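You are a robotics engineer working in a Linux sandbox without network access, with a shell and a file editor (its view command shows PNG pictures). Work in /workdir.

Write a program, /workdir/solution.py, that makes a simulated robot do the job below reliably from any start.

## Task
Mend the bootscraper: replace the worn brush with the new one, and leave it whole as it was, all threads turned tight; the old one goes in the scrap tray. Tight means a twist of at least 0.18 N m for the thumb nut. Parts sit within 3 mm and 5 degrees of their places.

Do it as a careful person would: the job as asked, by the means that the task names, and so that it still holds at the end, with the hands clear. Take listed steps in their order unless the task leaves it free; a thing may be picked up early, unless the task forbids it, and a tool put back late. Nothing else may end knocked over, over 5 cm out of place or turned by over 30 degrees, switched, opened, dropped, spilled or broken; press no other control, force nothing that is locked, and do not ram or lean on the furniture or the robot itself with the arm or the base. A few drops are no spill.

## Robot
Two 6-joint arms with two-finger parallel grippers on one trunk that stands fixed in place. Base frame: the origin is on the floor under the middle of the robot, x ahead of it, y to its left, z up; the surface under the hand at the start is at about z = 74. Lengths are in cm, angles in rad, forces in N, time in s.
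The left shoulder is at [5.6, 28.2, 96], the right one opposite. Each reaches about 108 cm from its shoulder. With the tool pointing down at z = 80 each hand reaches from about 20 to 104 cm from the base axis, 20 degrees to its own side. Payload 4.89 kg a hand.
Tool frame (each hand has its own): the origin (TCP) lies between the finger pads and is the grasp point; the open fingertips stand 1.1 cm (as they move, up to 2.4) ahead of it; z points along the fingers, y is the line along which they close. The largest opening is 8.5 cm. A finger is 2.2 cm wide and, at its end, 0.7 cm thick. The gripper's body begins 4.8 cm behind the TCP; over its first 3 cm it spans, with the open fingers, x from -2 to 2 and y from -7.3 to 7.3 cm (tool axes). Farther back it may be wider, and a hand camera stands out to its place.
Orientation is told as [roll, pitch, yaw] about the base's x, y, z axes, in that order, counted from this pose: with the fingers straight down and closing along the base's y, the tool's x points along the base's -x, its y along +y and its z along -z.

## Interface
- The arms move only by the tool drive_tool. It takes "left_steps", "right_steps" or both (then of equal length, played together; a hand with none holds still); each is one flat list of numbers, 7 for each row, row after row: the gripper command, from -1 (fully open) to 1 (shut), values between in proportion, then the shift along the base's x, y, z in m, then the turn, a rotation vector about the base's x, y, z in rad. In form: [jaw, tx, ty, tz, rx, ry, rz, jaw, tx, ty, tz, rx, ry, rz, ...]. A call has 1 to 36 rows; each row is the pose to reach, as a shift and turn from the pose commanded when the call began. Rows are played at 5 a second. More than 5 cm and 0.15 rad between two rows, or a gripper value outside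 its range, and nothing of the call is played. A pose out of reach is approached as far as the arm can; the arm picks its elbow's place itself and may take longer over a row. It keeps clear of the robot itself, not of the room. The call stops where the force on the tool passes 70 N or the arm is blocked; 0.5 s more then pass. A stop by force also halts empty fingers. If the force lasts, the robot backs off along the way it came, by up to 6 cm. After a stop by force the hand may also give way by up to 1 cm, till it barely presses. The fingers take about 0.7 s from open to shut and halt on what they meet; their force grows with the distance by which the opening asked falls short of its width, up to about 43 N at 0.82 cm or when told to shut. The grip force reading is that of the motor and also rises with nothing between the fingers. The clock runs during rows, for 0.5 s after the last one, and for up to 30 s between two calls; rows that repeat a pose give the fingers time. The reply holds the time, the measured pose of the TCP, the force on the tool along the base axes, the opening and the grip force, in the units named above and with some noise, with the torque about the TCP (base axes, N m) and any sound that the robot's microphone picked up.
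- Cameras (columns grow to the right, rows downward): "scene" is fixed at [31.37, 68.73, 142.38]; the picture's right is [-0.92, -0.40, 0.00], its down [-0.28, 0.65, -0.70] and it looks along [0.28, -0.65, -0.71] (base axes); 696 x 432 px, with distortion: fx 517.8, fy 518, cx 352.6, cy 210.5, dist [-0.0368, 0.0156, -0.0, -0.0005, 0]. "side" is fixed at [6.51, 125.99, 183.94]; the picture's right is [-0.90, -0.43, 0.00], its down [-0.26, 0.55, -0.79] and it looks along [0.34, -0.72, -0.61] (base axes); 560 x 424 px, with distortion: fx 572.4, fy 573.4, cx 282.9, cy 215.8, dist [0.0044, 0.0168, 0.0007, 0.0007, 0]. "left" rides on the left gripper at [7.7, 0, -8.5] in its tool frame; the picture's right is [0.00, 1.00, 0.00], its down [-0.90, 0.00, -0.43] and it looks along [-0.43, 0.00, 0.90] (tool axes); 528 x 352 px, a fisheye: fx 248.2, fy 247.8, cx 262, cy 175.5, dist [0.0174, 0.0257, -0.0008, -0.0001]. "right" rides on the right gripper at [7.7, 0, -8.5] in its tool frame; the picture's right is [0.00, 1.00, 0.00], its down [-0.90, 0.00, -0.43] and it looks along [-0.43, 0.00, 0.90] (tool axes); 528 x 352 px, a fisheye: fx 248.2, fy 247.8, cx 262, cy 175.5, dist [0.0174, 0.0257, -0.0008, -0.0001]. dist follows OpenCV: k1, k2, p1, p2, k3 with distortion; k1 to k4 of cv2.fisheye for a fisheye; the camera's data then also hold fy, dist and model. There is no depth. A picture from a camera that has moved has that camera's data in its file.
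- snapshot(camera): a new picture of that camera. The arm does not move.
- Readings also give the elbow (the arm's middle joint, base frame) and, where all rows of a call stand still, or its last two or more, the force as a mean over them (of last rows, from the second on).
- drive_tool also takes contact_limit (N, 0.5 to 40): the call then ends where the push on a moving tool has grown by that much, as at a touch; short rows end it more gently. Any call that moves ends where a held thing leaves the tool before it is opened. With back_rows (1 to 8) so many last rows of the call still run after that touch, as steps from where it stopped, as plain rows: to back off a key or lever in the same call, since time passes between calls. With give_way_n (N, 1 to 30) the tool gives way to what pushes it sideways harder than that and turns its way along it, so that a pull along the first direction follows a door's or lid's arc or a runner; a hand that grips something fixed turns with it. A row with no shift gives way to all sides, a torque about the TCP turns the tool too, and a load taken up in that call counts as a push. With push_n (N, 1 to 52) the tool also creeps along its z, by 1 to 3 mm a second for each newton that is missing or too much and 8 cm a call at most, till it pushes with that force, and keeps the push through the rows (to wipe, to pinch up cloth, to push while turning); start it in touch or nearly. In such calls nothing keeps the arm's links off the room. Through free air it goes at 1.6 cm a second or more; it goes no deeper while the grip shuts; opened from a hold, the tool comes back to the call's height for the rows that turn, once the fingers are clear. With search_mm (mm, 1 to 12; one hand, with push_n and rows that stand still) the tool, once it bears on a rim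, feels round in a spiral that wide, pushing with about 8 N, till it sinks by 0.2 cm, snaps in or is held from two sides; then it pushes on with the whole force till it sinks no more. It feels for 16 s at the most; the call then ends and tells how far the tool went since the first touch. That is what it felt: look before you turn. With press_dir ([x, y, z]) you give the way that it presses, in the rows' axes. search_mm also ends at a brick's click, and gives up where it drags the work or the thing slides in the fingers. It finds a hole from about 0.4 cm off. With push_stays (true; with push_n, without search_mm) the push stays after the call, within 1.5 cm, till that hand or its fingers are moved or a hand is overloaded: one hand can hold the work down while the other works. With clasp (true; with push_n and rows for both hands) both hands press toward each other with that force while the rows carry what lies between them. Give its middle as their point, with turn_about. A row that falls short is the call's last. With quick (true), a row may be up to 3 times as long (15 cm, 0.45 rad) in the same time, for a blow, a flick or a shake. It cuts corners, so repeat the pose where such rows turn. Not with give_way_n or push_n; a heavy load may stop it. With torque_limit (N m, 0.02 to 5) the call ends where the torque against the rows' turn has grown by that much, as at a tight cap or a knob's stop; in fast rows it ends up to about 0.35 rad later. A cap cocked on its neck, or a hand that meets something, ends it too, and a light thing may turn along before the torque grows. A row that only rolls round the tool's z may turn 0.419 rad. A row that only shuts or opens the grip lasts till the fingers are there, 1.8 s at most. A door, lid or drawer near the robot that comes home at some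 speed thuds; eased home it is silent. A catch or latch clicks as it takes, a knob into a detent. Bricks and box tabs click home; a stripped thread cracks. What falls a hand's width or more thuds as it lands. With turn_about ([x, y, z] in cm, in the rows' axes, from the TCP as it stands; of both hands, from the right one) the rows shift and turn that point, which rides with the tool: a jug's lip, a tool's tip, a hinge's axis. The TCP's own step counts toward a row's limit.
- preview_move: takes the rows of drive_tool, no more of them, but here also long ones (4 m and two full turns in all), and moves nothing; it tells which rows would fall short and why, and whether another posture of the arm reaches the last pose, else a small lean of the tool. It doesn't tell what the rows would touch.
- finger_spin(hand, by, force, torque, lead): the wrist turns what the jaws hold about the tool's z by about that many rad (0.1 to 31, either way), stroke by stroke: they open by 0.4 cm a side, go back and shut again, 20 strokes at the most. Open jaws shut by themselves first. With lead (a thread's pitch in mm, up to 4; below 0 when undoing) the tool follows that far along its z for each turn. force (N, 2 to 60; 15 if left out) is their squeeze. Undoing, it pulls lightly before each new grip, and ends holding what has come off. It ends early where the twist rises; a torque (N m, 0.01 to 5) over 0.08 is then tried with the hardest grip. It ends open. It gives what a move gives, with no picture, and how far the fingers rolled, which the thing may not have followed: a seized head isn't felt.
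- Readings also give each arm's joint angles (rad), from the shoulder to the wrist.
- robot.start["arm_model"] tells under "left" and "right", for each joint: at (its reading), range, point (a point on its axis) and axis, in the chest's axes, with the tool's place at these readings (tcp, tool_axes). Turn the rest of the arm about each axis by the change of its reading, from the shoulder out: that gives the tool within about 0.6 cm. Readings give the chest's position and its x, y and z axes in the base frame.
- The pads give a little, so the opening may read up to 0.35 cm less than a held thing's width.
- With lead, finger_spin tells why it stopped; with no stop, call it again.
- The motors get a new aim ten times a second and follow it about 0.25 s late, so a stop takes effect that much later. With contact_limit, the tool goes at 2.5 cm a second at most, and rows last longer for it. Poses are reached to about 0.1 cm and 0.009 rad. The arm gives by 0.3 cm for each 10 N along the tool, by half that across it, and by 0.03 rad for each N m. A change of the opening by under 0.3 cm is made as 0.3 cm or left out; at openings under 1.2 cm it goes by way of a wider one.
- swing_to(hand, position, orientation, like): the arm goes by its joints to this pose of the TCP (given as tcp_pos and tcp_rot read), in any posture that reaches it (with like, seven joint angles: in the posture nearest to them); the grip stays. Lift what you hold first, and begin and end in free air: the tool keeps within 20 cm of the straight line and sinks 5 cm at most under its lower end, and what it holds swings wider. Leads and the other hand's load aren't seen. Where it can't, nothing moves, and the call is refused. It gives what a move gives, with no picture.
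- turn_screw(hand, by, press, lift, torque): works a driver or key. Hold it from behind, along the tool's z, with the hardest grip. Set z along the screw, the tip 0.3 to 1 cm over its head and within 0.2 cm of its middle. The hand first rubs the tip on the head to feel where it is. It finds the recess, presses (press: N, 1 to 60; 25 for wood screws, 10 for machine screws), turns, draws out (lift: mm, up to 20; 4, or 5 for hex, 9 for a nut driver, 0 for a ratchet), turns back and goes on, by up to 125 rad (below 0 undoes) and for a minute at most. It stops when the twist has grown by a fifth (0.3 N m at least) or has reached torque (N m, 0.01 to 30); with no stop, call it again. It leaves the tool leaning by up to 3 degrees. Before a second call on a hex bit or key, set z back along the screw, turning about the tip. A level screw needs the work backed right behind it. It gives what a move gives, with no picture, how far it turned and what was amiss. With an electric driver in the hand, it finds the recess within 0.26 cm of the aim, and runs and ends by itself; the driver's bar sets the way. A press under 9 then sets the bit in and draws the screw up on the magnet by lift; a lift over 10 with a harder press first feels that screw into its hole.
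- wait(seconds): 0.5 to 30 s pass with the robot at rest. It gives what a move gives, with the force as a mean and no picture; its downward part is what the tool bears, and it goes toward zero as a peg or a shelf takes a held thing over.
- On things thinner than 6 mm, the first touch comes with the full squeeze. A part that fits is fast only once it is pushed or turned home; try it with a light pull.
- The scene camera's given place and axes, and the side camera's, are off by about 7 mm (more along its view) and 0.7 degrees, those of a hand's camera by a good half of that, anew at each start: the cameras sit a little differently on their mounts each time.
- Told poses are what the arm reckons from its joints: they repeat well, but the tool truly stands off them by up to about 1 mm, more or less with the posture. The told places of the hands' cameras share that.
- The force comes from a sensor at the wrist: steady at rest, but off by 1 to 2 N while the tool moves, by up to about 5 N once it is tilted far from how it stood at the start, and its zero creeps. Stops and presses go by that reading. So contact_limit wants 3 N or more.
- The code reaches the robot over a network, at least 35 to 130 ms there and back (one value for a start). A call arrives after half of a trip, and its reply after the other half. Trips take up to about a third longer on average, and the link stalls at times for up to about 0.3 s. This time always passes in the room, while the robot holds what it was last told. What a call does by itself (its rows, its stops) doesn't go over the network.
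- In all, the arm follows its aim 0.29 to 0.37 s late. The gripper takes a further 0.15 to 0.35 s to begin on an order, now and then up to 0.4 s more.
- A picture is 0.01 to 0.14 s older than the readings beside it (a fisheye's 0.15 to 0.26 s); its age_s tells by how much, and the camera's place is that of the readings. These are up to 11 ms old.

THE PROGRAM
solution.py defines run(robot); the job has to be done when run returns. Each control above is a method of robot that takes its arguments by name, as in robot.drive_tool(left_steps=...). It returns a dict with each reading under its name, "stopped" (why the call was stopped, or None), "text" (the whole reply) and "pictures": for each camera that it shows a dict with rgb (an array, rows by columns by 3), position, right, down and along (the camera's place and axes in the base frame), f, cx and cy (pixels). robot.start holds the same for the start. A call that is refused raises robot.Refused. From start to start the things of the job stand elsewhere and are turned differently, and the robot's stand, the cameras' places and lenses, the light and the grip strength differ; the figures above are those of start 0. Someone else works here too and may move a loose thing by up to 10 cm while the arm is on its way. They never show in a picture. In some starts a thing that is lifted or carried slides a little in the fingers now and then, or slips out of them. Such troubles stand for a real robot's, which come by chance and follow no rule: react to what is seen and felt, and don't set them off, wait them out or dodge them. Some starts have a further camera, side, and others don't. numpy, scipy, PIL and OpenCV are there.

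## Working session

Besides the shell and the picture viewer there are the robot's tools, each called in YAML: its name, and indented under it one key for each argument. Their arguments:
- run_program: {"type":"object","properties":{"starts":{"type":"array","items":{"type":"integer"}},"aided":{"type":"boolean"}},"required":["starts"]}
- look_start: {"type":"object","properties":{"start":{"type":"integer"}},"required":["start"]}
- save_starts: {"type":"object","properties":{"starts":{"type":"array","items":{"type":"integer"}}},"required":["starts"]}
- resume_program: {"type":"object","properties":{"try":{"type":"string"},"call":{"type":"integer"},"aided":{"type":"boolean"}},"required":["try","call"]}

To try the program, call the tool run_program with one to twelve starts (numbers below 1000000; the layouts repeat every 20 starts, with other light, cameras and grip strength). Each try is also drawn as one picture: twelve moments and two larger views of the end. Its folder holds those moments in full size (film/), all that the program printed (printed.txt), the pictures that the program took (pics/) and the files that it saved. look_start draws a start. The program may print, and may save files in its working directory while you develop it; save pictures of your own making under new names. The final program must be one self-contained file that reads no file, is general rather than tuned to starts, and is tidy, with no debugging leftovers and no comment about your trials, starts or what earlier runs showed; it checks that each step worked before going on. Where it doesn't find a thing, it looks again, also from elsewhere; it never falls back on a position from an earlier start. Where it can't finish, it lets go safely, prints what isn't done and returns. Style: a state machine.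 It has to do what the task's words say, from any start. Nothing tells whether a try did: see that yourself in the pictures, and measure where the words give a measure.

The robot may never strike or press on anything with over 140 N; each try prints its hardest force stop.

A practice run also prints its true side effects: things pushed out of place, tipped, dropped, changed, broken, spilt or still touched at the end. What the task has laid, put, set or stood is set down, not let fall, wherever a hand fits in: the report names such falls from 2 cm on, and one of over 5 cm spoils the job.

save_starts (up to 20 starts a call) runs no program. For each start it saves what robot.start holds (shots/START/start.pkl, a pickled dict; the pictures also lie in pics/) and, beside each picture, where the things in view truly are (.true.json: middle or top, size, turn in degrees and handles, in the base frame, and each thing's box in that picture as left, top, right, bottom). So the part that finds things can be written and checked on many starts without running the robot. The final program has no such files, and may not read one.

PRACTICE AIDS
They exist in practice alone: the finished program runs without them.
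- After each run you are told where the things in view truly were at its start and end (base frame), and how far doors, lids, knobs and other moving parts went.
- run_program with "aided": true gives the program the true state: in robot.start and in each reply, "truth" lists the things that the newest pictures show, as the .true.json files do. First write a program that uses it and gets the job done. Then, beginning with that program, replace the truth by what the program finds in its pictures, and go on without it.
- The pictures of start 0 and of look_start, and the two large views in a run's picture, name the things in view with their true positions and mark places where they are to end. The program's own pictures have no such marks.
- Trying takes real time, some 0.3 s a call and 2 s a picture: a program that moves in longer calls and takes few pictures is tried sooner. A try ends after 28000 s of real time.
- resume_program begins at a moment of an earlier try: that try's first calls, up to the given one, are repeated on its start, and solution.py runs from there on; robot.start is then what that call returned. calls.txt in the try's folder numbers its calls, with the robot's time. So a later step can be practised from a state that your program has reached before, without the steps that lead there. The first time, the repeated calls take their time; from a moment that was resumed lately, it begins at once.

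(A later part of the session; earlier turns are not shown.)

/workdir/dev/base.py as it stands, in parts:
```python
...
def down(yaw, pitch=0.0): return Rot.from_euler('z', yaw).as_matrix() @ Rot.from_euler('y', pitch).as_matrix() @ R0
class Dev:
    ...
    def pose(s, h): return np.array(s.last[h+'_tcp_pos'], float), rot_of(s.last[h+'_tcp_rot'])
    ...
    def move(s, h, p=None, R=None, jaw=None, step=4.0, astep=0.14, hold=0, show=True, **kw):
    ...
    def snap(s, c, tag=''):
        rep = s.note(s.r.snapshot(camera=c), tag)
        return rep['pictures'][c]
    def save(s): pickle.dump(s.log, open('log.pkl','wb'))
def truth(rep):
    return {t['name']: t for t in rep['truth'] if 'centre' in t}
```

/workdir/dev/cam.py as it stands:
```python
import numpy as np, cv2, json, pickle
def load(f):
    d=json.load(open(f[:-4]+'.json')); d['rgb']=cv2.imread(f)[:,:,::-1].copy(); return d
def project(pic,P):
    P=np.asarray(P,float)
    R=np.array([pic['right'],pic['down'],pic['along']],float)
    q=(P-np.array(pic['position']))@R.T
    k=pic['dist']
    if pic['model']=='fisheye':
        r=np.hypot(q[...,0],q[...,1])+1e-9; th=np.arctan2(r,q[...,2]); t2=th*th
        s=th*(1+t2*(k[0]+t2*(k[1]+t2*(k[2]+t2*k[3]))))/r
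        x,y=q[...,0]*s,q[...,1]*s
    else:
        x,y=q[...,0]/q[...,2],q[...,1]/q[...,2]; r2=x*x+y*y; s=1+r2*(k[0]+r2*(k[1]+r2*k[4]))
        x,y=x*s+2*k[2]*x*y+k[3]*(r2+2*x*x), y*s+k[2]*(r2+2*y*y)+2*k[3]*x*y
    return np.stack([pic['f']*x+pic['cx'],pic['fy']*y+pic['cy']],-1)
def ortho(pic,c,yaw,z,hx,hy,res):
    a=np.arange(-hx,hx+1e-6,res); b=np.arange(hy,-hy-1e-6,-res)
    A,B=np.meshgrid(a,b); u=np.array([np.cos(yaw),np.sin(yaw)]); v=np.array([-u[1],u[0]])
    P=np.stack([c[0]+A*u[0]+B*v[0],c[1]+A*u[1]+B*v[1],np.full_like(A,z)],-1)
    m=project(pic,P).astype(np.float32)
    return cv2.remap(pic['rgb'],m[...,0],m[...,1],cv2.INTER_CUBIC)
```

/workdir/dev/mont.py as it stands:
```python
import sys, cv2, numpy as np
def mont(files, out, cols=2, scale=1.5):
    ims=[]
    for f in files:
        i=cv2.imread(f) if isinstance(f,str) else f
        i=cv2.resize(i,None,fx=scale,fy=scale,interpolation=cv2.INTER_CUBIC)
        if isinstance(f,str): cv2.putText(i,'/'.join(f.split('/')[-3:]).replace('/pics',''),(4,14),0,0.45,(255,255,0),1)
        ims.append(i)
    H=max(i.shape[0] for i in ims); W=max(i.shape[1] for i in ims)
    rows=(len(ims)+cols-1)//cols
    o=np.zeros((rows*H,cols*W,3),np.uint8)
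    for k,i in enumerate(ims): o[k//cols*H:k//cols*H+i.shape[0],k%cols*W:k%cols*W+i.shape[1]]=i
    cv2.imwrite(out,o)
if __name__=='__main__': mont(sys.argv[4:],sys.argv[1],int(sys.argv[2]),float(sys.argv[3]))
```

run_program:
  starts: [0]
  aided: true

```text
start 0: the program ran to its end; ended at 247 s after 35 calls; force stops 0; side effects: scraper nut is still touched; picture: runs/003_start0/film.png
truly, at the start (base frame, cm): scraper frame middle [60.2, 5.3, 79.8], turned -98.0 degrees; new brush middle [58.1, -24.5, 76.6], turned -123.0 degrees; thumb nut middle [58.6, -6.1, 79.0], turned -98.0 degrees; worn brush middle [60.2, 5.3, 78.6], turned -98.0 degrees; scrap tray top [64.2, 34.0, 75.0], turned -2.0 degrees; scrap tray middle [64.2, 34.0, 75.9], turned -2.0 degrees; scraper kit board middle [63.4, 8.0, 74.3], turned -92.0 degrees
truly, at the end (base frame, cm): scraper frame middle [60.2, 5.3, 79.8], turned -98.0 degrees; new brush middle [58.1, -24.5, 76.6], turned -123.0 degrees; thumb nut middle [58.6, -6.1, 80.2], turned 81.0 degrees; worn brush middle [60.2, 5.3, 78.6], turned -98.0 degrees; scrap tray top [64.2, 34.0, 75.0], turned -2.0 degrees; scraper kit board middle [63.4, 8.0, 74.3], turned -92.0 degrees; scrap tray middle [64.2, 34.0, 75.9], turned -2.0 degrees; scraper leaflet middle [95.2, -0.1, 87.3], turned -100.0 degrees
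: [-0.337, -0.026, 0.0, 1.81, 1.784, 1.571, -0.337]
left_elbow: [5.21, 41.0, 138.5]
right_tcp_pos: [58.6, -6.09, 81.56]
right_tcp_rot: [0.004, -0.005, 2.986]
right_force: [-0.5, -0.3, 0.1]
right_mean force: [-0.47, -0.31, 0.0]
right_moment: [0.06, -0.07, -0.01]
right_gripper_width: 4.07
right_finger_force: 0.1
right_joint angles: [0.387, 0.571, 0.0, 1.723, 2.286, 1.573, -2.599]
right_elbow: [26.99, -32.71, 131.8]
chest position: [-0.0, 0.0, 96.01]
chest axes: [[1.0, 0.0, 0.0], [0.0, 1.0, 0.0], [0.0, 0.0, 1.0]]
fingers rolled: -12.566
strokes: 5
{'name': 'thumb nut', 'centre': [58.6, -6.1, 79.5], 'size': [2.7, 2.7, 1.6], 'yaw': -99.0, 'tilt': 0, 'foot_top_z': [78.7, 80.3]}
clock: 228.7
left_tcp_pos: [55.0, 44.97, 106.0]
left_tcp_rot: [0.0, 0.0, 0.0]
left_force: [0.1, -0.6, 0.4]
left_mean force: [0.22, -0.65, 0.33]
left_moment: [0.09, 0.03, -0.02]
left_gripper_width: 8.51
left_finger_force: 0.1
left_joint angles: [-0.337, -0.026, 0.0, 1.81, 1.784, 1.571, -0.337]
left_elbow: [5.21, 41.0, 138.5]
right_tcp_pos: [58.59, -6.12, 81.86]
right_tcp_rot: [0.002, 0.009, 2.972]
right_force: [-0.5, 0.2, 0.0]
right_mean force: [-0.23, -0.08, -0.1]
right_moment: [-0.03, -0.06, 0.0]
right_gripper_width: 4.07
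right_finger_force: 0.0
right_joint angles: [0.389, 0.564, 0.0, 1.73, 2.3, 1.576, -2.583]
right_elbow: [26.8, -32.72, 131.89]
chest position: [-0.0, 0.0, 96.01]
chest axes: [[1.0, 0.0, 0.0], [0.0, 1.0, 0.0], [0.0, 0.0, 1.0]]
fingers rolled: -12.566
strokes: 5
{'name': 'thumb nut', 'centre': [58.6, -6.1, 79.7], 'size': [2.7, 2.7, 1.6], 'yaw': -99.0, 'tilt': 0, 'foot_top_z': [78.9, 80.5]}
clock: 246.8
left_tcp_pos: [55.0, 44.97, 106.0]
left_tcp_rot: [0.0, 0.0, 0.0]
left_force: [0.2, -0.8, 0.4]
left_moment: [0.12, 0.03, -0.01]
left_gripper_width: 8.51
left_finger_force: 0.1
left_joint angles: [-0.337, -0.026, 0.0, 1.81, 1.784, 1.571, -0.337]
left_elbow: [5.21, 41.0, 138.5]
right_tcp_pos: [58.51, -6.08, 82.36]
right_tcp_rot: [0.002, 0.01, 2.971]
right_force: [-0.1, -0.1, -0.8]
right_moment: [0.03, -0.01, 0.0]
right_gripper_width: 2.68
right_finger_force: 43.3
right_joint angles: [0.391, 0.555, 0.0, 1.728, 2.292, 1.578, -2.581]
right_elbow: [26.49, -32.81, 132.11]
chest position: [-0.0, 0.0, 96.01]
chest axes: [[1.0, 0.0, 0.0], [0.0, 1.0, 0.0], [0.0, 0.0, 1.0]]
fingers rolled: -3.142
strokes: 2
stopped: it has come off its thread and is still held
{'name': 'thumb nut', 'centre': [58.6, -6.1, 80.2], 'size': [2.7, 2.7, 1.6], 'yaw': 81.0, 'tilt': 1, 'foot_top_z': [79.4, 81.1]}
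```

View /workdir/v/a.png

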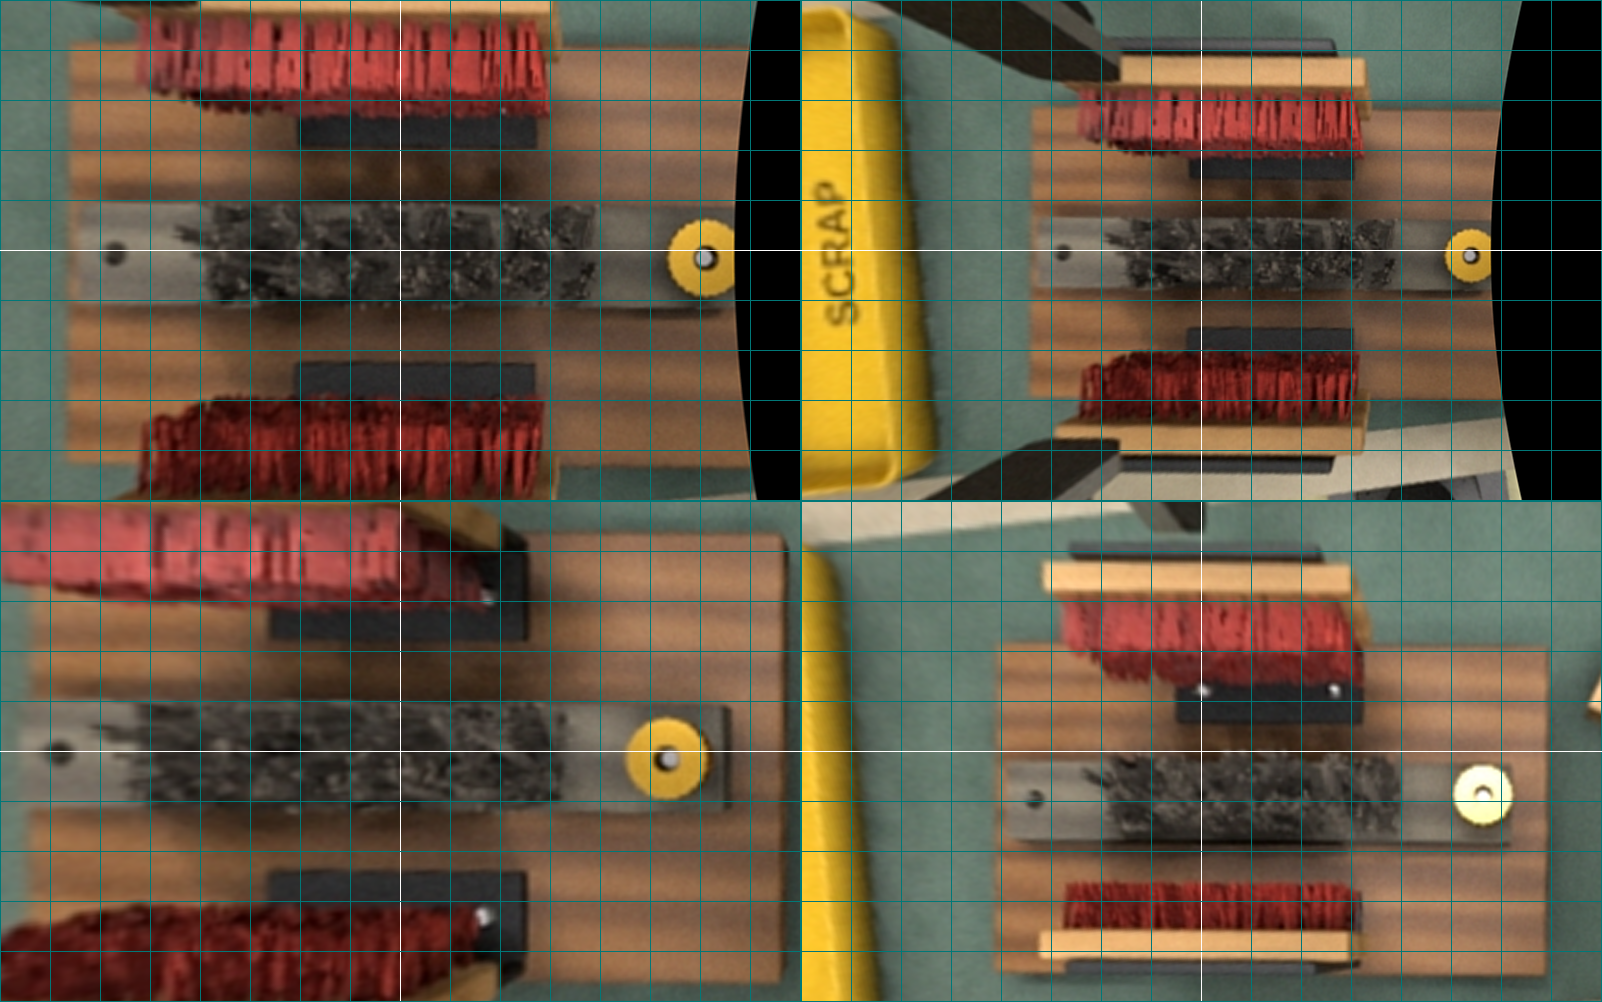

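```bash
cd /workdir; grep -v -E "^(left_|chest|right_elbow|right_joint)" runs/003_start0/printed.txt | cut -c1-220; ls runs/003_start0/pics/*.png; p=runs/003_start0/pics; python3 dev/mont.py v/a.png 2 1.2 $(ls $p/*right.png | sed -n '3p;4p;7p;8p') runs/003_start0/film/11*
```

```text
move [ 55.  45. 106.] | t 1.9 pos [54.94, 45.0, 105.95] rot [-0.003, -0.002, 0.0] F [0.2, -0.6, 0.0] M [0.09, 0.02, 0.0] w 8.51 g 0.0 stop None []
move [ 72. -20.  89.] | t 3.7 pos [71.96, -19.96, 88.97] rot [-0.002, 0.004, 0.0] F [-0.2, -0.3, 0.6] M [0.07, -0.03, 0.01] w 8.51 g 0.0 stop None []
move [ 72. -20.  79.] | t 5.8 pos [71.93, -19.99, 78.98] rot [0.0, 0.0, 0.0] F [-0.2, -0.2, 0.9] M [0.04, -0.02, 0.01] w 8.51 g 0.1 stop None []
move [ 72.  -20.   74.5] | t 10.5 pos [71.94, -19.97, 75.65] rot [0.0, 0.0, 0.0] F [-0.2, 0.4, 0.7] M [-0.06, -0.04, 0.03] w 8.51 g 0.2 stop stopped in row 20 (right hand): the force on the tool changed by as much as was
wait | t 11.6 pos [71.94, -19.97, 75.65] rot [0.0, 0.0, 0.0] F [-0.5, 0.1, 0.4] M [-0.02, -0.06, 0.02] w 8.51 g 0.1 stop None []
move [ 72. -20.  79.] | t 12.5 pos [72.02, -20.06, 79.0] rot [0.0, 0.0, 0.0] F [-0.5, 0.0, -0.6] M [-0.01, -0.06, -0.01] w 8.51 g 0.1 stop None []
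move [ 72. -20.  79.] | t 14.9 pos [72.02, -20.05, 79.03] rot [0.0, 0.0, 0.0] F [-0.3, -0.2, -0.9] M [0.04, -0.04, -0.01] w 5.92 g 0.0 stop None []
move [ 72.  -20.   74.5] | t 18.6 pos [72.04, -20.03, 76.48] rot [0.0, 0.0, 0.0] F [-0.8, 0.7, 1.0] M [-0.08, -0.07, 0.01] w 5.92 g 0.0 stop stopped in row 15 (right hand): the force on the tool changed by as much as was
wait | t 19.7 pos [72.05, -20.03, 76.48] rot [0.0, 0.0, 0.0] F [-0.7, 0.2, 0.7] M [-0.01, -0.09, 0.02] w 5.92 g 0.0 stop None []
move [ 72. -20.  79.] | t 20.6 pos [72.01, -20.04, 78.98] rot [0.0, 0.0, 0.0] F [0.1, -0.1, -0.6] M [0.02, 0.03, -0.01] w 5.92 g 0.0 stop None []
move [ 72. -20.  79.] | t 22.8 pos [72.02, -20.04, 78.97] rot [0.0, 0.0, 0.0] F [-0.4, -0.1, -0.7] M [0.03, -0.04, -0.01] w 4.25 g 0.0 stop None []
move [ 72.  -20.   74.5] | t 26.1 pos [72.04, -20.03, 76.78] rot [0.0, 0.0, 0.0] F [-0.4, 0.4, 1.0] M [-0.04, -0.05, 0.01] w 4.25 g 0.0 stop stopped in row 14 (right hand): the force on the tool changed by as much as was
wait | t 27.3 pos [72.04, -20.03, 76.78] rot [0.0, 0.0, 0.0] F [-0.3, 0.2, 0.1] M [-0.01, -0.04, 0.0] w 4.25 g 0.1 stop None []
move [ 72. -20.  79.] | t 28.2 pos [71.88, -19.95, 78.99] rot [0.0, 0.0, 0.0] F [-0.6, -0.1, -0.1] M [0.02, -0.08, 0.0] w 4.25 g 0.1 stop None []
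move [ 72. -20.  79.] | t 30.4 pos [71.89, -19.95, 78.99] rot [0.0, 0.0, 0.0] F [-0.4, 0.2, -0.5] M [-0.02, -0.05, -0.01] w 2.93 g 0.1 stop None []
move [ 72.  -20.   74.5] | t 33.7 pos [71.94, -19.93, 76.94] rot [0.0, 0.0, 0.0] F [-0.3, -0.1, 0.5] M [0.0, -0.08, 0.01] w 2.93 g 0.0 stop stopped in row 13 (right hand): the force on the tool changed by as much as was 
wait | t 34.8 pos [71.94, -19.93, 76.95] rot [0.0, 0.0, 0.0] F [-0.1, 0.1, 0.2] M [-0.02, -0.01, 0.01] w 2.93 g 0.1 stop None []
move [ 72. -20.  79.] | t 35.8 pos [71.96, -20.03, 78.95] rot [0.0, 0.0, 0.0] F [-0.3, -0.2, -0.6] M [0.04, -0.04, 0.0] w 2.93 g 0.1 stop None []
move [ 72. -20.  79.] | t 38.1 pos [71.97, -20.01, 78.95] rot [0.0, 0.0, 0.0] F [-0.4, 0.3, -0.6] M [-0.04, -0.04, -0.01] w 0.0 g 31.2 stop None []
move [ 72.  -20.   74.5] | t 41.3 pos [72.0, -20.01, 76.97] rot [0.0, 0.0, 0.0] F [-0.2, -0.3, 1.1] M [0.06, 0.0, 0.02] w 0.0 g 33.0 stop stopped in row 13 (right hand): the force on the tool changed by as much as was as
wait | t 42.4 pos [72.0, -20.01, 76.97] rot [0.0, 0.0, 0.0] F [-0.3, -0.2, 0.6] M [0.05, -0.04, 0.02] w 0.0 g 31.2 stop None []
move [ 72. -20.  79.] | t 43.4 pos [71.98, -20.02, 78.94] rot [0.0, 0.0, 0.0] F [-0.2, 0.0, -0.3] M [0.02, -0.03, -0.01] w 0.0 g 31.2 stop None []
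move [ 72. -20.  91.] | t 44.7 pos [71.95, -20.03, 90.96] rot [-0.002, 0.003, 0.0] F [-0.6, 0.3, -0.4] M [-0.03, -0.09, -0.01] w 4.73 g 0.1 stop None []
move [58.6 -6.1 91. ] | t 46.5 pos [58.59, -6.1, 91.01] rot [0.0, 0.0, -0.138] F [-0.6, -0.5, 0.1] M [0.09, -0.08, 0.01] w 4.73 g 0.0 stop None []
move [58.6  -6.1  80.85] | t 48.6 pos [58.62, -6.1, 80.85] rot [0.002, 0.002, -0.138] F [0.0, 0.4, 0.6] M [-0.05, 0.01, 0.02] w 4.73 g 0.0 stop None []
clock: 103.0
right_tcp_pos: [58.51, -6.11, 81.24]
right_tcp_rot: [-0.002, 0.002, 2.997]
right_force: [0.0, 0.2, -0.1]
right_mean force: [0.01, 0.14, -0.09]
right_moment: [-0.02, 0.0, 0.01]
right_gripper_width: 4.07
right_finger_force: 0.1
fingers rolled: -12.566
strokes: 5
{'name': 'thumb nut', 'centre': [58.6, -6.1, 79.2], 'size': [2.7, 2.7, 1.6], 'yaw': -98.0, 'tilt': 0, 'foot_top_z': [78.4, 80.0]}
clock: 166.3
right_tcp_pos: [58.6, -6.09, 81.56]
right_tcp_rot: [0.004, -0.005, 2.986]
right_force: [-0.5, -0.3, 0.1]
right_mean force: [-0.47, -0.31, 0.0]
right_moment: [0.06, -0.07, -0.01]
right_gripper_width: 4.07
right_finger_force: 0.1
fingers rolled: -12.566
strokes: 5
{'name': 'thumb nut', 'centre': [58.6, -6.1, 79.5], 'size': [2.7, 2.7, 1.6], 'yaw': -99.0, 'tilt': 0, 'foot_top_z': [78.7, 80.3]}
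clock: 228.7
right_tcp_pos: [58.59, -6.12, 81.86]
right_tcp_rot: [0.002, 0.009, 2.972]
right_force: [-0.5, 0.2, 0.0]
right_mean force: [-0.23, -0.08, -0.1]
right_moment: [-0.03, -0.06, 0.0]
right_gripper_width: 4.07
right_finger_force: 0.0
fingers rolled: -12.566
strokes: 5
{'name': 'thumb nut', 'centre': [58.6, -6.1, 79.7], 'size': [2.7, 2.7, 1.6], 'yaw': -99.0, 'tilt': 0, 'foot_top_z': [78.9, 80.5]}
clock: 246.8
right_tcp_pos: [58.51, -6.08, 82.36]
right_tcp_rot: [0.002, 0.01, 2.971]
right_force: [-0.1, -0.1, -0.8]
right_moment: [0.03, -0.01, 0.0]
right_gripper_width: 2.68
right_finger_force: 43.3
fingers rolled: -3.142
strokes: 2
stopped: it has come off its thread and is still held
{'name': 'thumb nut', 'centre': [58.6, -6.1, 80.2], 'size': [2.7, 2.7, 1.6], 'yaw': 81.0, 'tilt': 1, 'foot_top_z': [79.4, 81.1]}
runs/003_start0/pics/000_left.png
runs/003_start0/pics/000_right.png
runs/003_start0/pics/000_scene.png
runs/003_start0/pics/000_side.png
runs/003_start0/pics/032_right.png
runs/003_start0/pics/034_right.png
runs/003_start0/pics/037_right.png
runs/003_start0/pics/040_right.png
runs/003_start0/pics/043_right.png
runs/003_start0/pics/046_right.png
```

View /workdir/v/a.png

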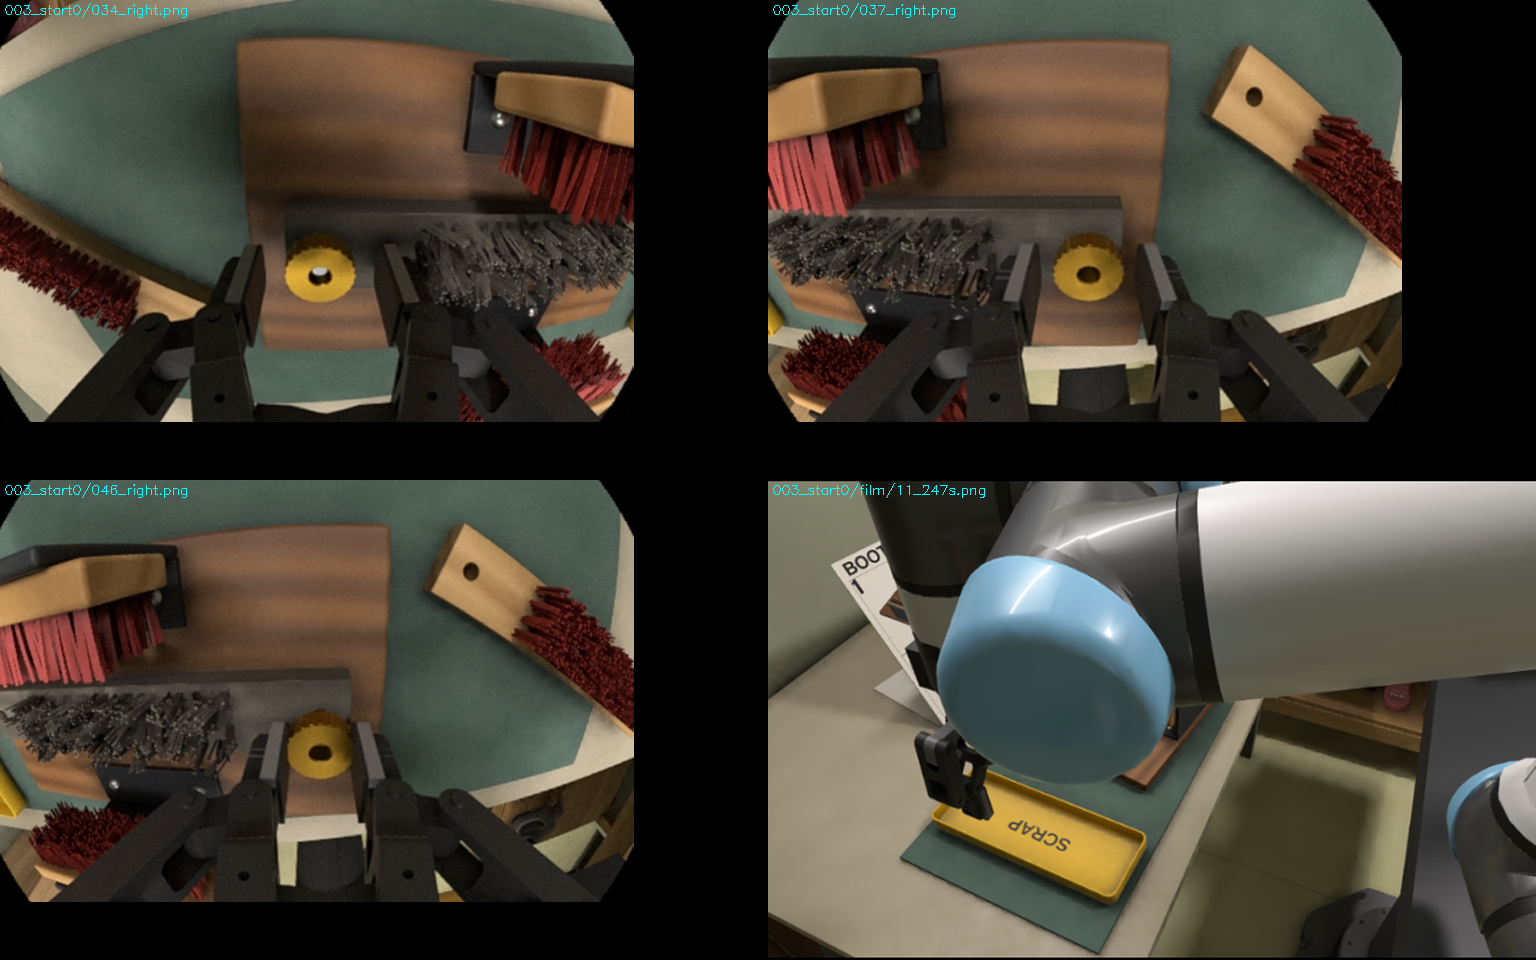

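```bash
cd /workdir; tail -3 runs/003_start0/calls.txt; cat >> dev/base.py <<'EOF'
def brief(r, h):
    print('   ', ' | '.join(l for l in r['text'].split('\n') if not l.startswith(('left_' if h=='right' else 'right_', 'chest', h+'_elbow', h+'_joint', 'left joints', 'right joints'))))
def jw(w): return 1 - w/4.255
EOF
cat > dev/e3.py <<'EOF'
def run(robot):
    D = Dev(robot); D.jaw['right']=1
    fr = np.array([60.2,5.3,0]); yaw=np.radians(-98)
    u = np.array([np.cos(yaw), np.sin(yaw), 0]); Z = np.array([0,0,1.])
    def T(n):
        print('TRUTH', {k:(t['centre'],t['yaw'],t['tilt']) for k,t in truth(D.last).items() if k in n})
    try:
        p,R = D.pose('right')
        D.move('right', p+Z*3); D.snap('right'); T(['thumb nut'])
        D.move('right', [73,-20,p[2]+3], down(np.pi/2))
        D.move('right', [73,-20,78.6]); D.snap('right'); T(['thumb nut'])
        r=D.move('right', [73,-20,76.8], contact_limit=3, step=0.15); brief(r,'right')
        D.move('right', jaw=jw(4.5), hold=2); D.snap('right'); T(['thumb nut'])
        D.move('right', [73,-20,90]); D.snap('right'); T(['thumb nut'])
        D.move('right', [58,-30,100], jaw=-1)
        g = fr - 8.8*u
        D.move('left', g+Z*95, down(yaw), jaw=jw(6)); D.snap('left')
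        D.move('left', g+Z*82); D.snap('left')
        D.move('left', g+Z*79.05, step=1); D.snap('left')
        D.move('left', jaw=1, hold=2); D.snap('left'); T(['worn brush','scraper frame'])
        for dz in (0.5,1,2,3,4):
            r=D.move('left', g+Z*(79.05+dz), step=0.3, hold=2); D.snap('left'); T(['worn brush','scraper frame']); print(r.get('left_mean force'))
        D.snap('scene')
        D.move('left', g+Z*89.5, step=2); D.snap('left'); T(['worn brush','scraper frame'])
        ty=np.radians(-2); tu=np.array([np.cos(ty),np.sin(ty),0]); tc=np.array([64.2,34,0])
        D.move('left', tc+8.8*tu+Z*89.5, down(ty), step=3); D.snap('left'); T(['worn brush','scraper frame']); D.snap('scene')
        D.move('left', tc+8.8*tu+Z*79, step=3); D.snap('left'); T(['worn brush','scraper frame'])
        r=D.move('left', tc+8.8*tu+Z*77, contact_limit=4, step=0.2); brief(r,'left'); D.snap('left'); T(['worn brush','scrap tray'])
        D.move('left', jaw=jw(5.5), hold=2)
        D.move('left', tc+8.8*tu+Z*95); D.snap('left'); T(['worn brush','scrap tray'])
        D.move('left', [50,45,105], jaw=-1)
        D.move('right', fr+Z*98, down(yaw+np.pi)); D.snap('right')
        D.move('right', fr+11.5*u+Z*86, down(yaw+np.pi)); D.snap('right')
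        D.move('right', fr+11.5*u+Z*82, down(yaw+np.pi)); D.snap('right')
        D.move('right', fr+11.5*u+Z*92)
        D.move('right', fr-11.5*u+Z*92, down(yaw+np.pi/2)); D.snap('right')
        D.move('right', fr-11.5*u+Z*84, jaw=jw(4)); D.snap('right')
        D.move('right', fr-11.5*u+Z*95)
        D.move('right', fr+Z*100); D.snap('right')
    finally:
        D.save()
EOF
cat dev/base.py dev/e3.py > solution.py
```

```text
33 228.9 s snapshot
34 246.8 s finger_spin
35 246.9 s snapshot
```

resume_program:
  try: "003_start0"
  call: 35
  aided: true

```text
start 0: the program ran to its end; ended at 312 s after 57 calls; force stops 0; side effects: none; picture: runs/004_start0/film.png
truly, at the start (base frame, cm): scraper frame middle [60.2, 5.3, 79.8], turned -98.0 degrees; new brush middle [58.1, -24.5, 76.6], turned -123.0 degrees; thumb nut middle [58.6, -6.1, 79.0], turned -98.0 degrees; worn brush middle [60.2, 5.3, 78.6], turned -98.0 degrees; scrap tray top [64.2, 34.0, 75.0], turned -2.0 degrees; scrap tray middle [64.2, 34.0, 75.9], turned -2.0 degrees; scraper kit board middle [63.4, 8.0, 74.3], turned -92.0 degrees
truly, at the end (base frame, cm): scraper frame middle [60.2, 5.3, 79.8], turned -98.0 degrees; new brush middle [58.1, -24.5, 76.6], turned -123.0 degrees; thumb nut middle [73.0, -20.0, 75.4], turned 1.0 degrees; worn brush middle [84.2, 36.3, 78.3], turned -2.0 degrees; scrap tray top [64.2, 34.0, 75.0], turned -2.0 degrees; scraper kit board middle [63.4, 8.0, 74.3], turned -92.0 degrees; scrap tray middle [64.2, 34.0, 75.9], turned -2.0 degrees; scraper leaflet middle [95.2, -0.1, 87.3], turned -100.0 degrees
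7] F [-2.2, -1.5, 1.6] M [0.19, -0.04, 0.0] w 4.0 g 42.5 stop stopped in row 8 (left hand): the force on the tool changed by as much as was asked; the commanded pose now lies on the row's line, as far along as the tool got []
    clock: 288.5 | left_tcp_pos: [73.01, 33.68, 78.33] | left_tcp_rot: [0.002, -0.012, -0.037] | left_force: [-2.2, -1.5, 1.6] | left_moment: [0.19, -0.04, 0.0] | left_gripper_width: 4.0 | left_finger_force: 42.5 | stopped in row 8 (left hand): the force on the tool changed by as much as was asked; the commanded pose now lies on the row's line, as far along as the tool got
TRUTH {'worn brush': ([81.3, 33.4, 79.9], -2.0, 13), 'scrap tray': ([64.2, 34.0, 75.9], -2.0, 0)}
move [73.01 33.68 78.33] | t 290.6 pos [73.01, 33.68, 78.33] rot [-0.002, -0.005, -0.037] F [-0.7, -1.9, 0.6] M [0.3, -0.1, -0.01] w 5.52 g 0.1 stop None []
move [72.99 33.69 95.  ] | t 292.4 pos [72.93, 33.67, 94.95] rot [-0.002, -0.005, -0.037] F [0.3, -1.1, -0.9] M [0.18, 0.04, -0.01] w 5.52 g 0.2 stop None []
TRUTH {'worn brush': ([82.9, 32.8, 78.4], -2.0, 11), 'scrap tray': ([64.2, 34.0, 75.9], -2.0, 0)}
move [ 50.  45. 105.] | t 294.7 pos [49.98, 45.03, 104.95] rot [0.0, -0.002, -0.037] F [-0.2, -1.7, -0.5] M [0.25, -0.02, -0.01] w 8.51 g 0.0 stop None []
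move [60.2  5.3 98. ] | t 298.1 pos [60.3, 5.19, 97.91] rot [-0.002, 0.004, 1.429] F [-0.4, -0.1, 0.2] M [0.01, -0.06, 0.01] w 8.47 g 0.1 stop None []
move [58.6  -6.09 86.  ] | t 300.9 pos [58.68, -6.09, 85.91] rot [0.0, 0.002, 1.431] F [-0.5, -0.2, 0.3] M [0.03, -0.07, 0.02] w 8.47 g 0.1 stop None []
move [58.6  -6.09 82.  ] | t 302.0 pos [58.64, -6.08, 81.93] rot [0.0, 0.002, 1.431] F [-0.2, -0.4, 0.2] M [0.06, -0.02, 0.02] w 8.47 g 0.3 stop None []
move [58.6  -6.09 92.  ] | t 303.4 pos [58.64, -6.07, 91.92] rot [0.0, 0.0, 1.431] F [0.1, -0.2, -0.3] M [0.04, 0.0, 0.01] w 8.47 g 0.0 stop None []
move [61.8  16.69 92.  ] | t 306.6 pos [61.83, 16.71, 91.93] rot [-0.003, 0.003, -0.138] F [-0.4, -0.6, 0.0] M [0.09, -0.07, 0.02] w 8.47 g 0.1 stop None []
move [61.8  16.69 84.  ] | t 308.5 pos [61.85, 16.69, 83.95] rot [0.002, -0.002, -0.136] F [-0.4, -0.2, 0.6] M [0.02, -0.04, 0.03] w 4.0 g 0.1 stop None []
move [61.8  16.69 95.  ] | t 310.0 pos [61.85, 16.69, 94.95] rot [0.002, -0.002, -0.136] F [-0.6, -0.3, -0.6] M [0.04, -0.09, -0.01] w 4.0 g 0.0 stop None []
move [ 60.2   5.3 100. ] | t 311.5 pos [60.25, 5.27, 99.91] rot [0.004, -0.002, -0.136] F [-0.7, -0.1, 0.1] M [0.02, -0.08, 0.01] w 4.0 g 0.1 stop None []
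```

```bash
cd /workdir; ls runs; d=$(ls -d runs/* | tail -1); cut -c1-260 $d/printed.txt; ls $d/pics/*.png | xargs -n1 basename | tr '\n' ' '
```

```text
002_start0
003_start0
004_start0
move [58.53 -6.11 85.33] | t 247.9 pos [58.52, -6.08, 85.34] rot [0.002, 0.01, 2.97] F [-0.4, -0.2, -0.8] M [0.03, -0.06, 0.0] w 2.68 g 42.4 stop None []
TRUTH {'thumb nut': ([58.6, -6.1, 83.3], 81.0, 1)}
move [ 73.   -20.    85.33] | t 250.8 pos [73.02, -20.01, 85.35] rot [-0.002, 0.0, 1.576] F [-0.4, 0.1, 0.1] M [-0.02, -0.05, 0.01] w 2.68 g 43.0 stop None []
move [ 73.  -20.   78.6] | t 251.9 pos [72.99, -19.96, 78.67] rot [-0.004, 0.0, 1.578] F [-0.3, 0.1, -0.3] M [-0.02, -0.03, 0.02] w 2.68 g 42.8 stop None []
TRUTH {'thumb nut': ([73.0, -20.0, 76.5], 1.0, 0)}
move [ 73.  -20.   76.8] | t 254.8 pos [72.96, -19.94, 77.53] rot [-0.002, 0.0, 1.578] F [-0.1, 0.2, 0.8] M [-0.03, -0.01, 0.01] w 2.68 g 42.7 stop stopped in row 10 (right hand): the force on the tool changed by as much as was asked; the commanded pose now li
    clock: 254.8 | right_tcp_pos: [72.96, -19.94, 77.53] | right_tcp_rot: [-0.002, 0.0, 1.578] | right_force: [-0.1, 0.2, 0.8] | right_moment: [-0.03, -0.01, 0.01] | right_gripper_width: 2.68 | right_finger_force: 42.7 | stopped in row 10 (right hand): the for
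move [ 72.96 -19.94  77.53] | t 256.5 pos [72.96, -19.94, 77.53] rot [-0.002, 0.0, 1.578] F [-0.1, -0.4, 0.7] M [0.06, -0.02, 0.02] w 4.49 g 0.1 stop None []
TRUTH {'thumb nut': ([73.0, -20.0, 75.4], 1.0, 0)}
move [ 73. -20.  90.] | t 258.2 pos [72.99, -20.04, 89.98] rot [-0.004, 0.0, 1.578] F [-0.5, 0.0, -0.5] M [0.01, -0.07, -0.01] w 4.49 g 0.1 stop None []
TRUTH {'thumb nut': ([73.0, -20.0, 75.4], 1.0, 0)}
move [ 58. -30. 100.] | t 260.3 pos [57.97, -30.07, 99.94] rot [-0.006, -0.002, 1.578] F [-0.4, 0.0, -0.5] M [0.02, -0.05, 0.0] w 8.47 g 0.1 stop None []
move [61.42 14.01 95.  ] | t 263.6 pos [61.45, 14.02, 94.98] rot [-0.003, 0.002, -1.712] F [-0.2, -0.8, 0.4] M [0.11, -0.01, -0.01] w 6.05 g 0.1 stop None []
move [61.42 14.01 82.  ] | t 265.3 pos [61.41, 14.0, 81.94] rot [-0.004, -0.002, -1.71] F [0.0, -0.7, 0.6] M [0.11, 0.0, 0.01] w 6.05 g 0.1 stop None []
move [61.42 14.01 79.05] | t 266.8 pos [61.43, 14.01, 79.1] rot [-0.004, -0.002, -1.71] F [-0.1, -0.8, 0.8] M [0.11, 0.0, 0.02] w 6.05 g 0.0 stop None []
move [61.42 14.01 79.05] | t 268.9 pos [61.42, 14.01, 79.12] rot [-0.004, -0.002, -1.71] F [-0.2, -0.7, 3.4] M [0.15, 0.08, -0.01] w 4.0 g 42.3 stop None []
TRUTH {'scraper frame': ([60.2, 5.3, 79.8], -98.0, 0), 'worn brush': ([60.2, 5.3, 78.6], -98.0, 0)}
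move [61.42 14.01 79.55] | t 270.6 pos [61.42, 14.02, 79.49] rot [-0.004, 0.002, -1.71] F [0.4, -1.5, -1.7] M [0.3, -0.01, -0.01] w 4.0 g 42.4 stop None []
TRUTH {'scraper frame': ([60.2, 5.3, 79.8], -98.0, 0), 'worn brush': ([60.2, 5.3, 79.0], -98.0, 0)}
[0.55, -1.3, -1.76]
move [61.42 14.01 80.05] | t 272.4 pos [61.42, 14.02, 80.02] rot [-0.004, 0.002, -1.71] F [0.0, -0.4, -1.9] M [0.18, 0.0, -0.02] w 4.0 g 42.4 stop None []
TRUTH {'scraper frame': ([60.2, 5.3, 79.8], -98.0, 0), 'worn brush': ([60.2, 5.3, 79.5], -98.0, 0)}
[0.03, -0.42, -1.65]
move [61.42 14.01 81.05] | t 274.5 pos [61.42, 14.04, 81.06] rot [-0.004, 0.002, -1.71] F [-0.4, -1.0, -1.7] M [0.26, -0.06, -0.02] w 4.0 g 42.8 stop None []
TRUTH {'scraper frame': ([60.2, 5.3, 79.8], -98.0, 0), 'worn brush': ([60.2, 5.3, 80.5], -98.0, 0)}
[-0.29, -1.15, -1.58]
move [61.42 14.01 82.05] | t 276.6 pos [61.43, 14.06, 82.06] rot [-0.004, 0.002, -1.71] F [-0.3, -0.8, -1.0] M [0.24, -0.06, -0.03] w 4.0 g 42.7 stop None []
TRUTH {'scraper frame': ([60.2, 5.3, 79.8], -98.0, 0), 'worn brush': ([60.2, 5.3, 81.5], -98.0, 0)}
[-0.21, -0.89, -1.11]
move [61.42 14.01 83.05] | t 278.9 pos [61.44, 14.07, 83.08] rot [-0.004, 0.002, -1.71] F [0.1, -1.0, -0.9] M [0.25, 0.02, -0.01] w 4.0 g 43.1 stop None []
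TRUTH {'scraper frame': ([60.2, 5.3, 79.8], -98.0, 0), 'worn brush': ([60.2, 5.4, 82.5], -98.0, 0)}
[0.19, -1.1, -0.83]
move [61.42 14.01 89.5 ] | t 280.7 pos [61.42, 13.99, 89.51] rot [-0.004, 0.002, -1.71] F [-0.1, -0.9, -2.1] M [0.26, -0.01, -0.02] w 4.0 g 42.3 stop None []
TRUTH {'scraper frame': ([60.2, 5.3, 79.8], -98.0, 0), 'worn brush': ([60.2, 5.3, 89.0], -98.0, 0)}
move [72.99 33.69 89.5 ] | t 284.2 pos [72.99, 33.77, 89.45] rot [-0.002, -0.002, -0.038] F [0.0, -1.2, -1.5] M [0.19, 0.11, -0.01] w 4.0 g 42.6 stop None []
TRUTH {'scraper frame': ([60.2, 5.3, 79.8], -98.0, 0), 'worn brush': ([81.8, 33.5, 89.0], -2.0, 0)}
move [72.99 33.69 79.  ] | t 286.1 pos [73.07, 33.74, 79.38] rot [0.0, -0.017, -0.036] F [-2.3, -0.7, 8.2] M [0.2, -0.29, 0.04] w 4.0 g 42.3 stop None []
TRUTH {'scraper frame': ([60.2, 5.3, 79.8], -98.0, 0), 'worn brush': ([81.8, 33.5, 79.4], -2.0, 3)}
move [72.99 33.69 77.  ] | t 288.5 pos [73.01, 33.68, 78.33] rot [0.002, -0.012, -0.037] F [-2.2, -1.5, 1.6] M [0.19, -0.04, 0.0] w 4.0 g 42.5 stop stopped in row 8 (left hand): the force on the tool changed by as much as was asked; the commanded pose now lies
    clock: 288.5 | left_tcp_pos: [73.01, 33.68, 78.33] | left_tcp_rot: [0.002, -0.012, -0.037] | left_force: [-2.2, -1.5, 1.6] | left_moment: [0.19, -0.04, 0.0] | left_gripper_width: 4.0 | left_finger_force: 42.5 | stopped in row 8 (left hand): the force on th
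TRUTH {'worn brush': ([81.3, 33.4, 79.9], -2.0, 13), 'scrap tray': ([64.2, 34.0, 75.9], -2.0, 0)}
move [73.01 33.68 78.33] | t 290.6 pos [73.01, 33.68, 78.33] rot [-0.002, -0.005, -0.037] F [-0.7, -1.9, 0.6] M [0.3, -0.1, -0.01] w 5.52 g 0.1 stop None []
move [72.99 33.69 95.  ] | t 292.4 pos [72.93, 33.67, 94.95] rot [-0.002, -0.005, -0.037] F [0.3, -1.1, -0.9] M [0.18, 0.04, -0.01] w 5.52 g 0.2 stop None []
TRUTH {'worn brush': ([82.9, 32.8, 78.4], -2.0, 11), 'scrap tray': ([64.2, 34.0, 75.9], -2.0, 0)}
move [ 50.  45. 105.] | t 294.7 pos [49.98, 45.03, 104.95] rot [0.0, -0.002, -0.037] F [-0.2, -1.7, -0.5] M [0.25, -0.02, -0.01] w 8.51 g 0.0 stop None []
move [60.2  5.3 98. ] | t 298.1 pos [60.3, 5.19, 97.91] rot [-0.002, 0.004, 1.429] F [-0.4, -0.1, 0.2] M [0.01, -0.06, 0.01] w 8.47 g 0.1 stop None []
move [58.6  -6.09 86.  ] | t 300.9 pos [58.68, -6.09, 85.91] rot [0.0, 0.002, 1.431] F [-0.5, -0.2, 0.3] M [0.03, -0.07, 0.02] w 8.47 g 0.1 stop None []
move [58.6  -6.09 82.  ] | t 302.0 pos [58.64, -6.08, 81.93] rot [0.0, 0.002, 1.431] F [-0.2, -0.4, 0.2] M [0.06, -0.02, 0.02] w 8.47 g 0.3 stop None []
move [58.6  -6.09 92.  ] | t 303.4 pos [58.64, -6.07, 91.92] rot [0.0, 0.0, 1.431] F [0.1, -0.2, -0.3] M [0.04, 0.0, 0.01] w 8.47 g 0.0 stop None []
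move [61.8  16.69 92.  ] | t 306.6 pos [61.83, 16.71, 91.93] rot [-0.003, 0.003, -0.138] F [-0.4, -0.6, 0.0] M [0.09, -0.07, 0.02] w 8.47 g 0.1 stop None []
move [61.8  16.69 84.  ] | t 308.5 pos [61.85, 16.69, 83.95] rot [0.002, -0.002, -0.136] F [-0.4, -0.2, 0.6] M [0.02, -0.04, 0.03] w 4.0 g 0.1 stop None []
move [61.8  16.69 95.  ] | t 310.0 pos [61.85, 16.69, 94.95] rot [0.002, -0.002, -0.136] F [-0.6, -0.3, -0.6] M [0.04, -0.09, -0.01] w 4.0 g 0.0 stop None []
move [ 60.2   5.3 100. ] | t 311.5 pos [60.25, 5.27, 99.91] rot [0.004, -0.002, -0.136] F [-0.7, -0.1, 0.1] M [0.02, -0.08, 0.01] w 4.0 g 0.1 stop None []
047_right.png 049_right.png 052_right.png 055_right.png 057_right.png 061_left.png 063_left.png 065_left.png 067_left.png 069_left.png 071_left.png 074_left.png 076_left.png 078_left.png 079_scene.png 081_left.png 083_left.png 084_scene.png 086_left.png 088_left.png 091_left.png 094_right.png 097_right.png 099_right.png 102_right.png 104_right.png 107_right.png 
```

```bash
cd /workdir; p=runs/004_start0/pics; python3 dev/mont.py v/a.png 3 1.0 $p/{057_right,061_left,067_left,076_left,094_right,097_right,099_right,102_right,104_right}.png
```

```text
(no output)
```

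View /workdir/v/a.png

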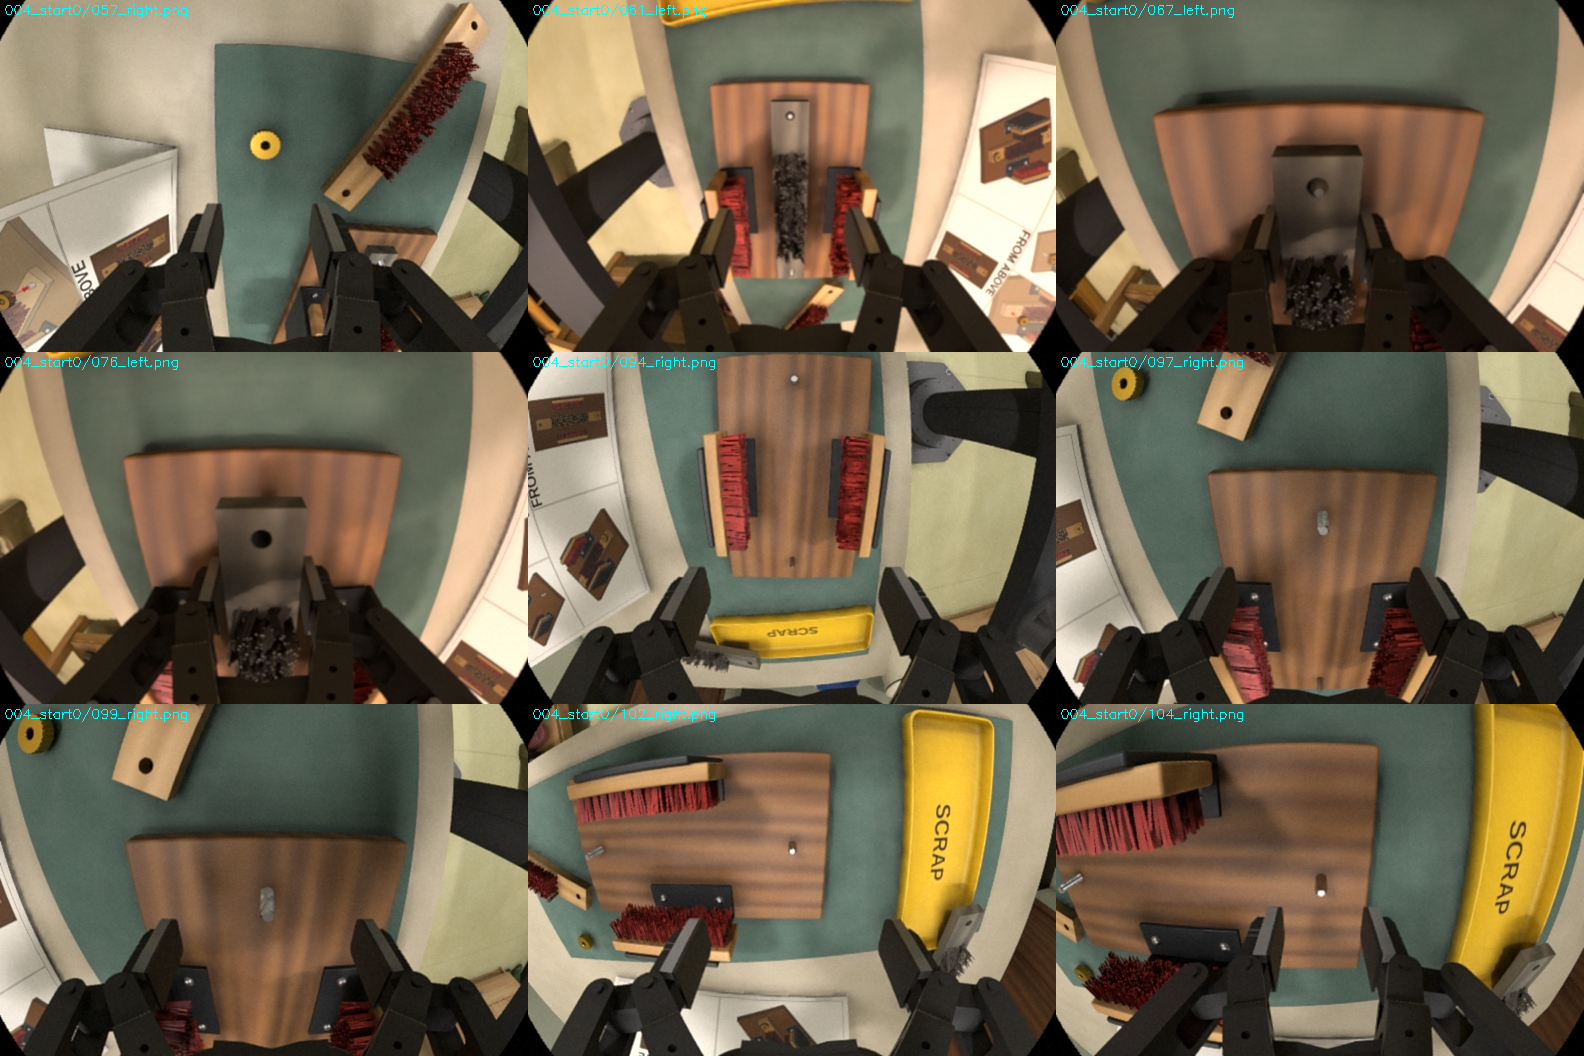

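```bash
cd /workdir; cat > dev/t2.py <<'EOF'
import sys; sys.path.insert(0,'dev')
from cam import *; from mont import mont
ims=[]
nb=np.array([58.1,-24.5]); y=np.radians(-123); u=np.array([np.cos(y),np.sin(y)])
fr=np.array([60.2,5.3]); y2=np.radians(-98); u2=np.array([np.cos(y2),np.sin(y2)])
L=[('002_start0/pics/035_right',nb+11.5*u,y,76.2),('002_start0/pics/033_right',nb+11.5*u,y,76.2),('002_start0/pics/013_right',nb-11.5*u,y,76.2),('004_start0/pics/099_right',nb-11.5*u,y,76.2),
('004_start0/pics/067_left',fr-11.5*u2,y2,78.2),('002_start0/pics/022_right',fr-11.5*u2,y2,78.2),('004_start0/pics/099_right',fr+11.5*u2,y2,79.1),('004_start0/pics/104_right',fr-11.5*u2,y2,78.0),
('002_start0/pics/008_right',fr+11.5*u2,y2,79.8),('002_start0/pics/013_right',fr+11.5*u2,y2,79.8),('004_start0/pics/097_right',fr+11.5*u2,y2,79.1),('004_start0/pics/057_right',(73,-20),y2,76.2)]
for n,c,yy,z in L:
    p=load(f'runs/{n}.png')
    o=ortho(p,c,yy,z,2.5,2.5,0.0125)[:,:,::-1].copy()
    for k in np.arange(0,401,40): 
        for l in np.arange(0,401,40): cv2.circle(o,(int(k),int(l)),1,(255,255,0),-1)
    ims.append(o)
mont(ims,'v/a.png',4,1)
EOF
python3 dev/t2.py
```

```text
(no output)
```

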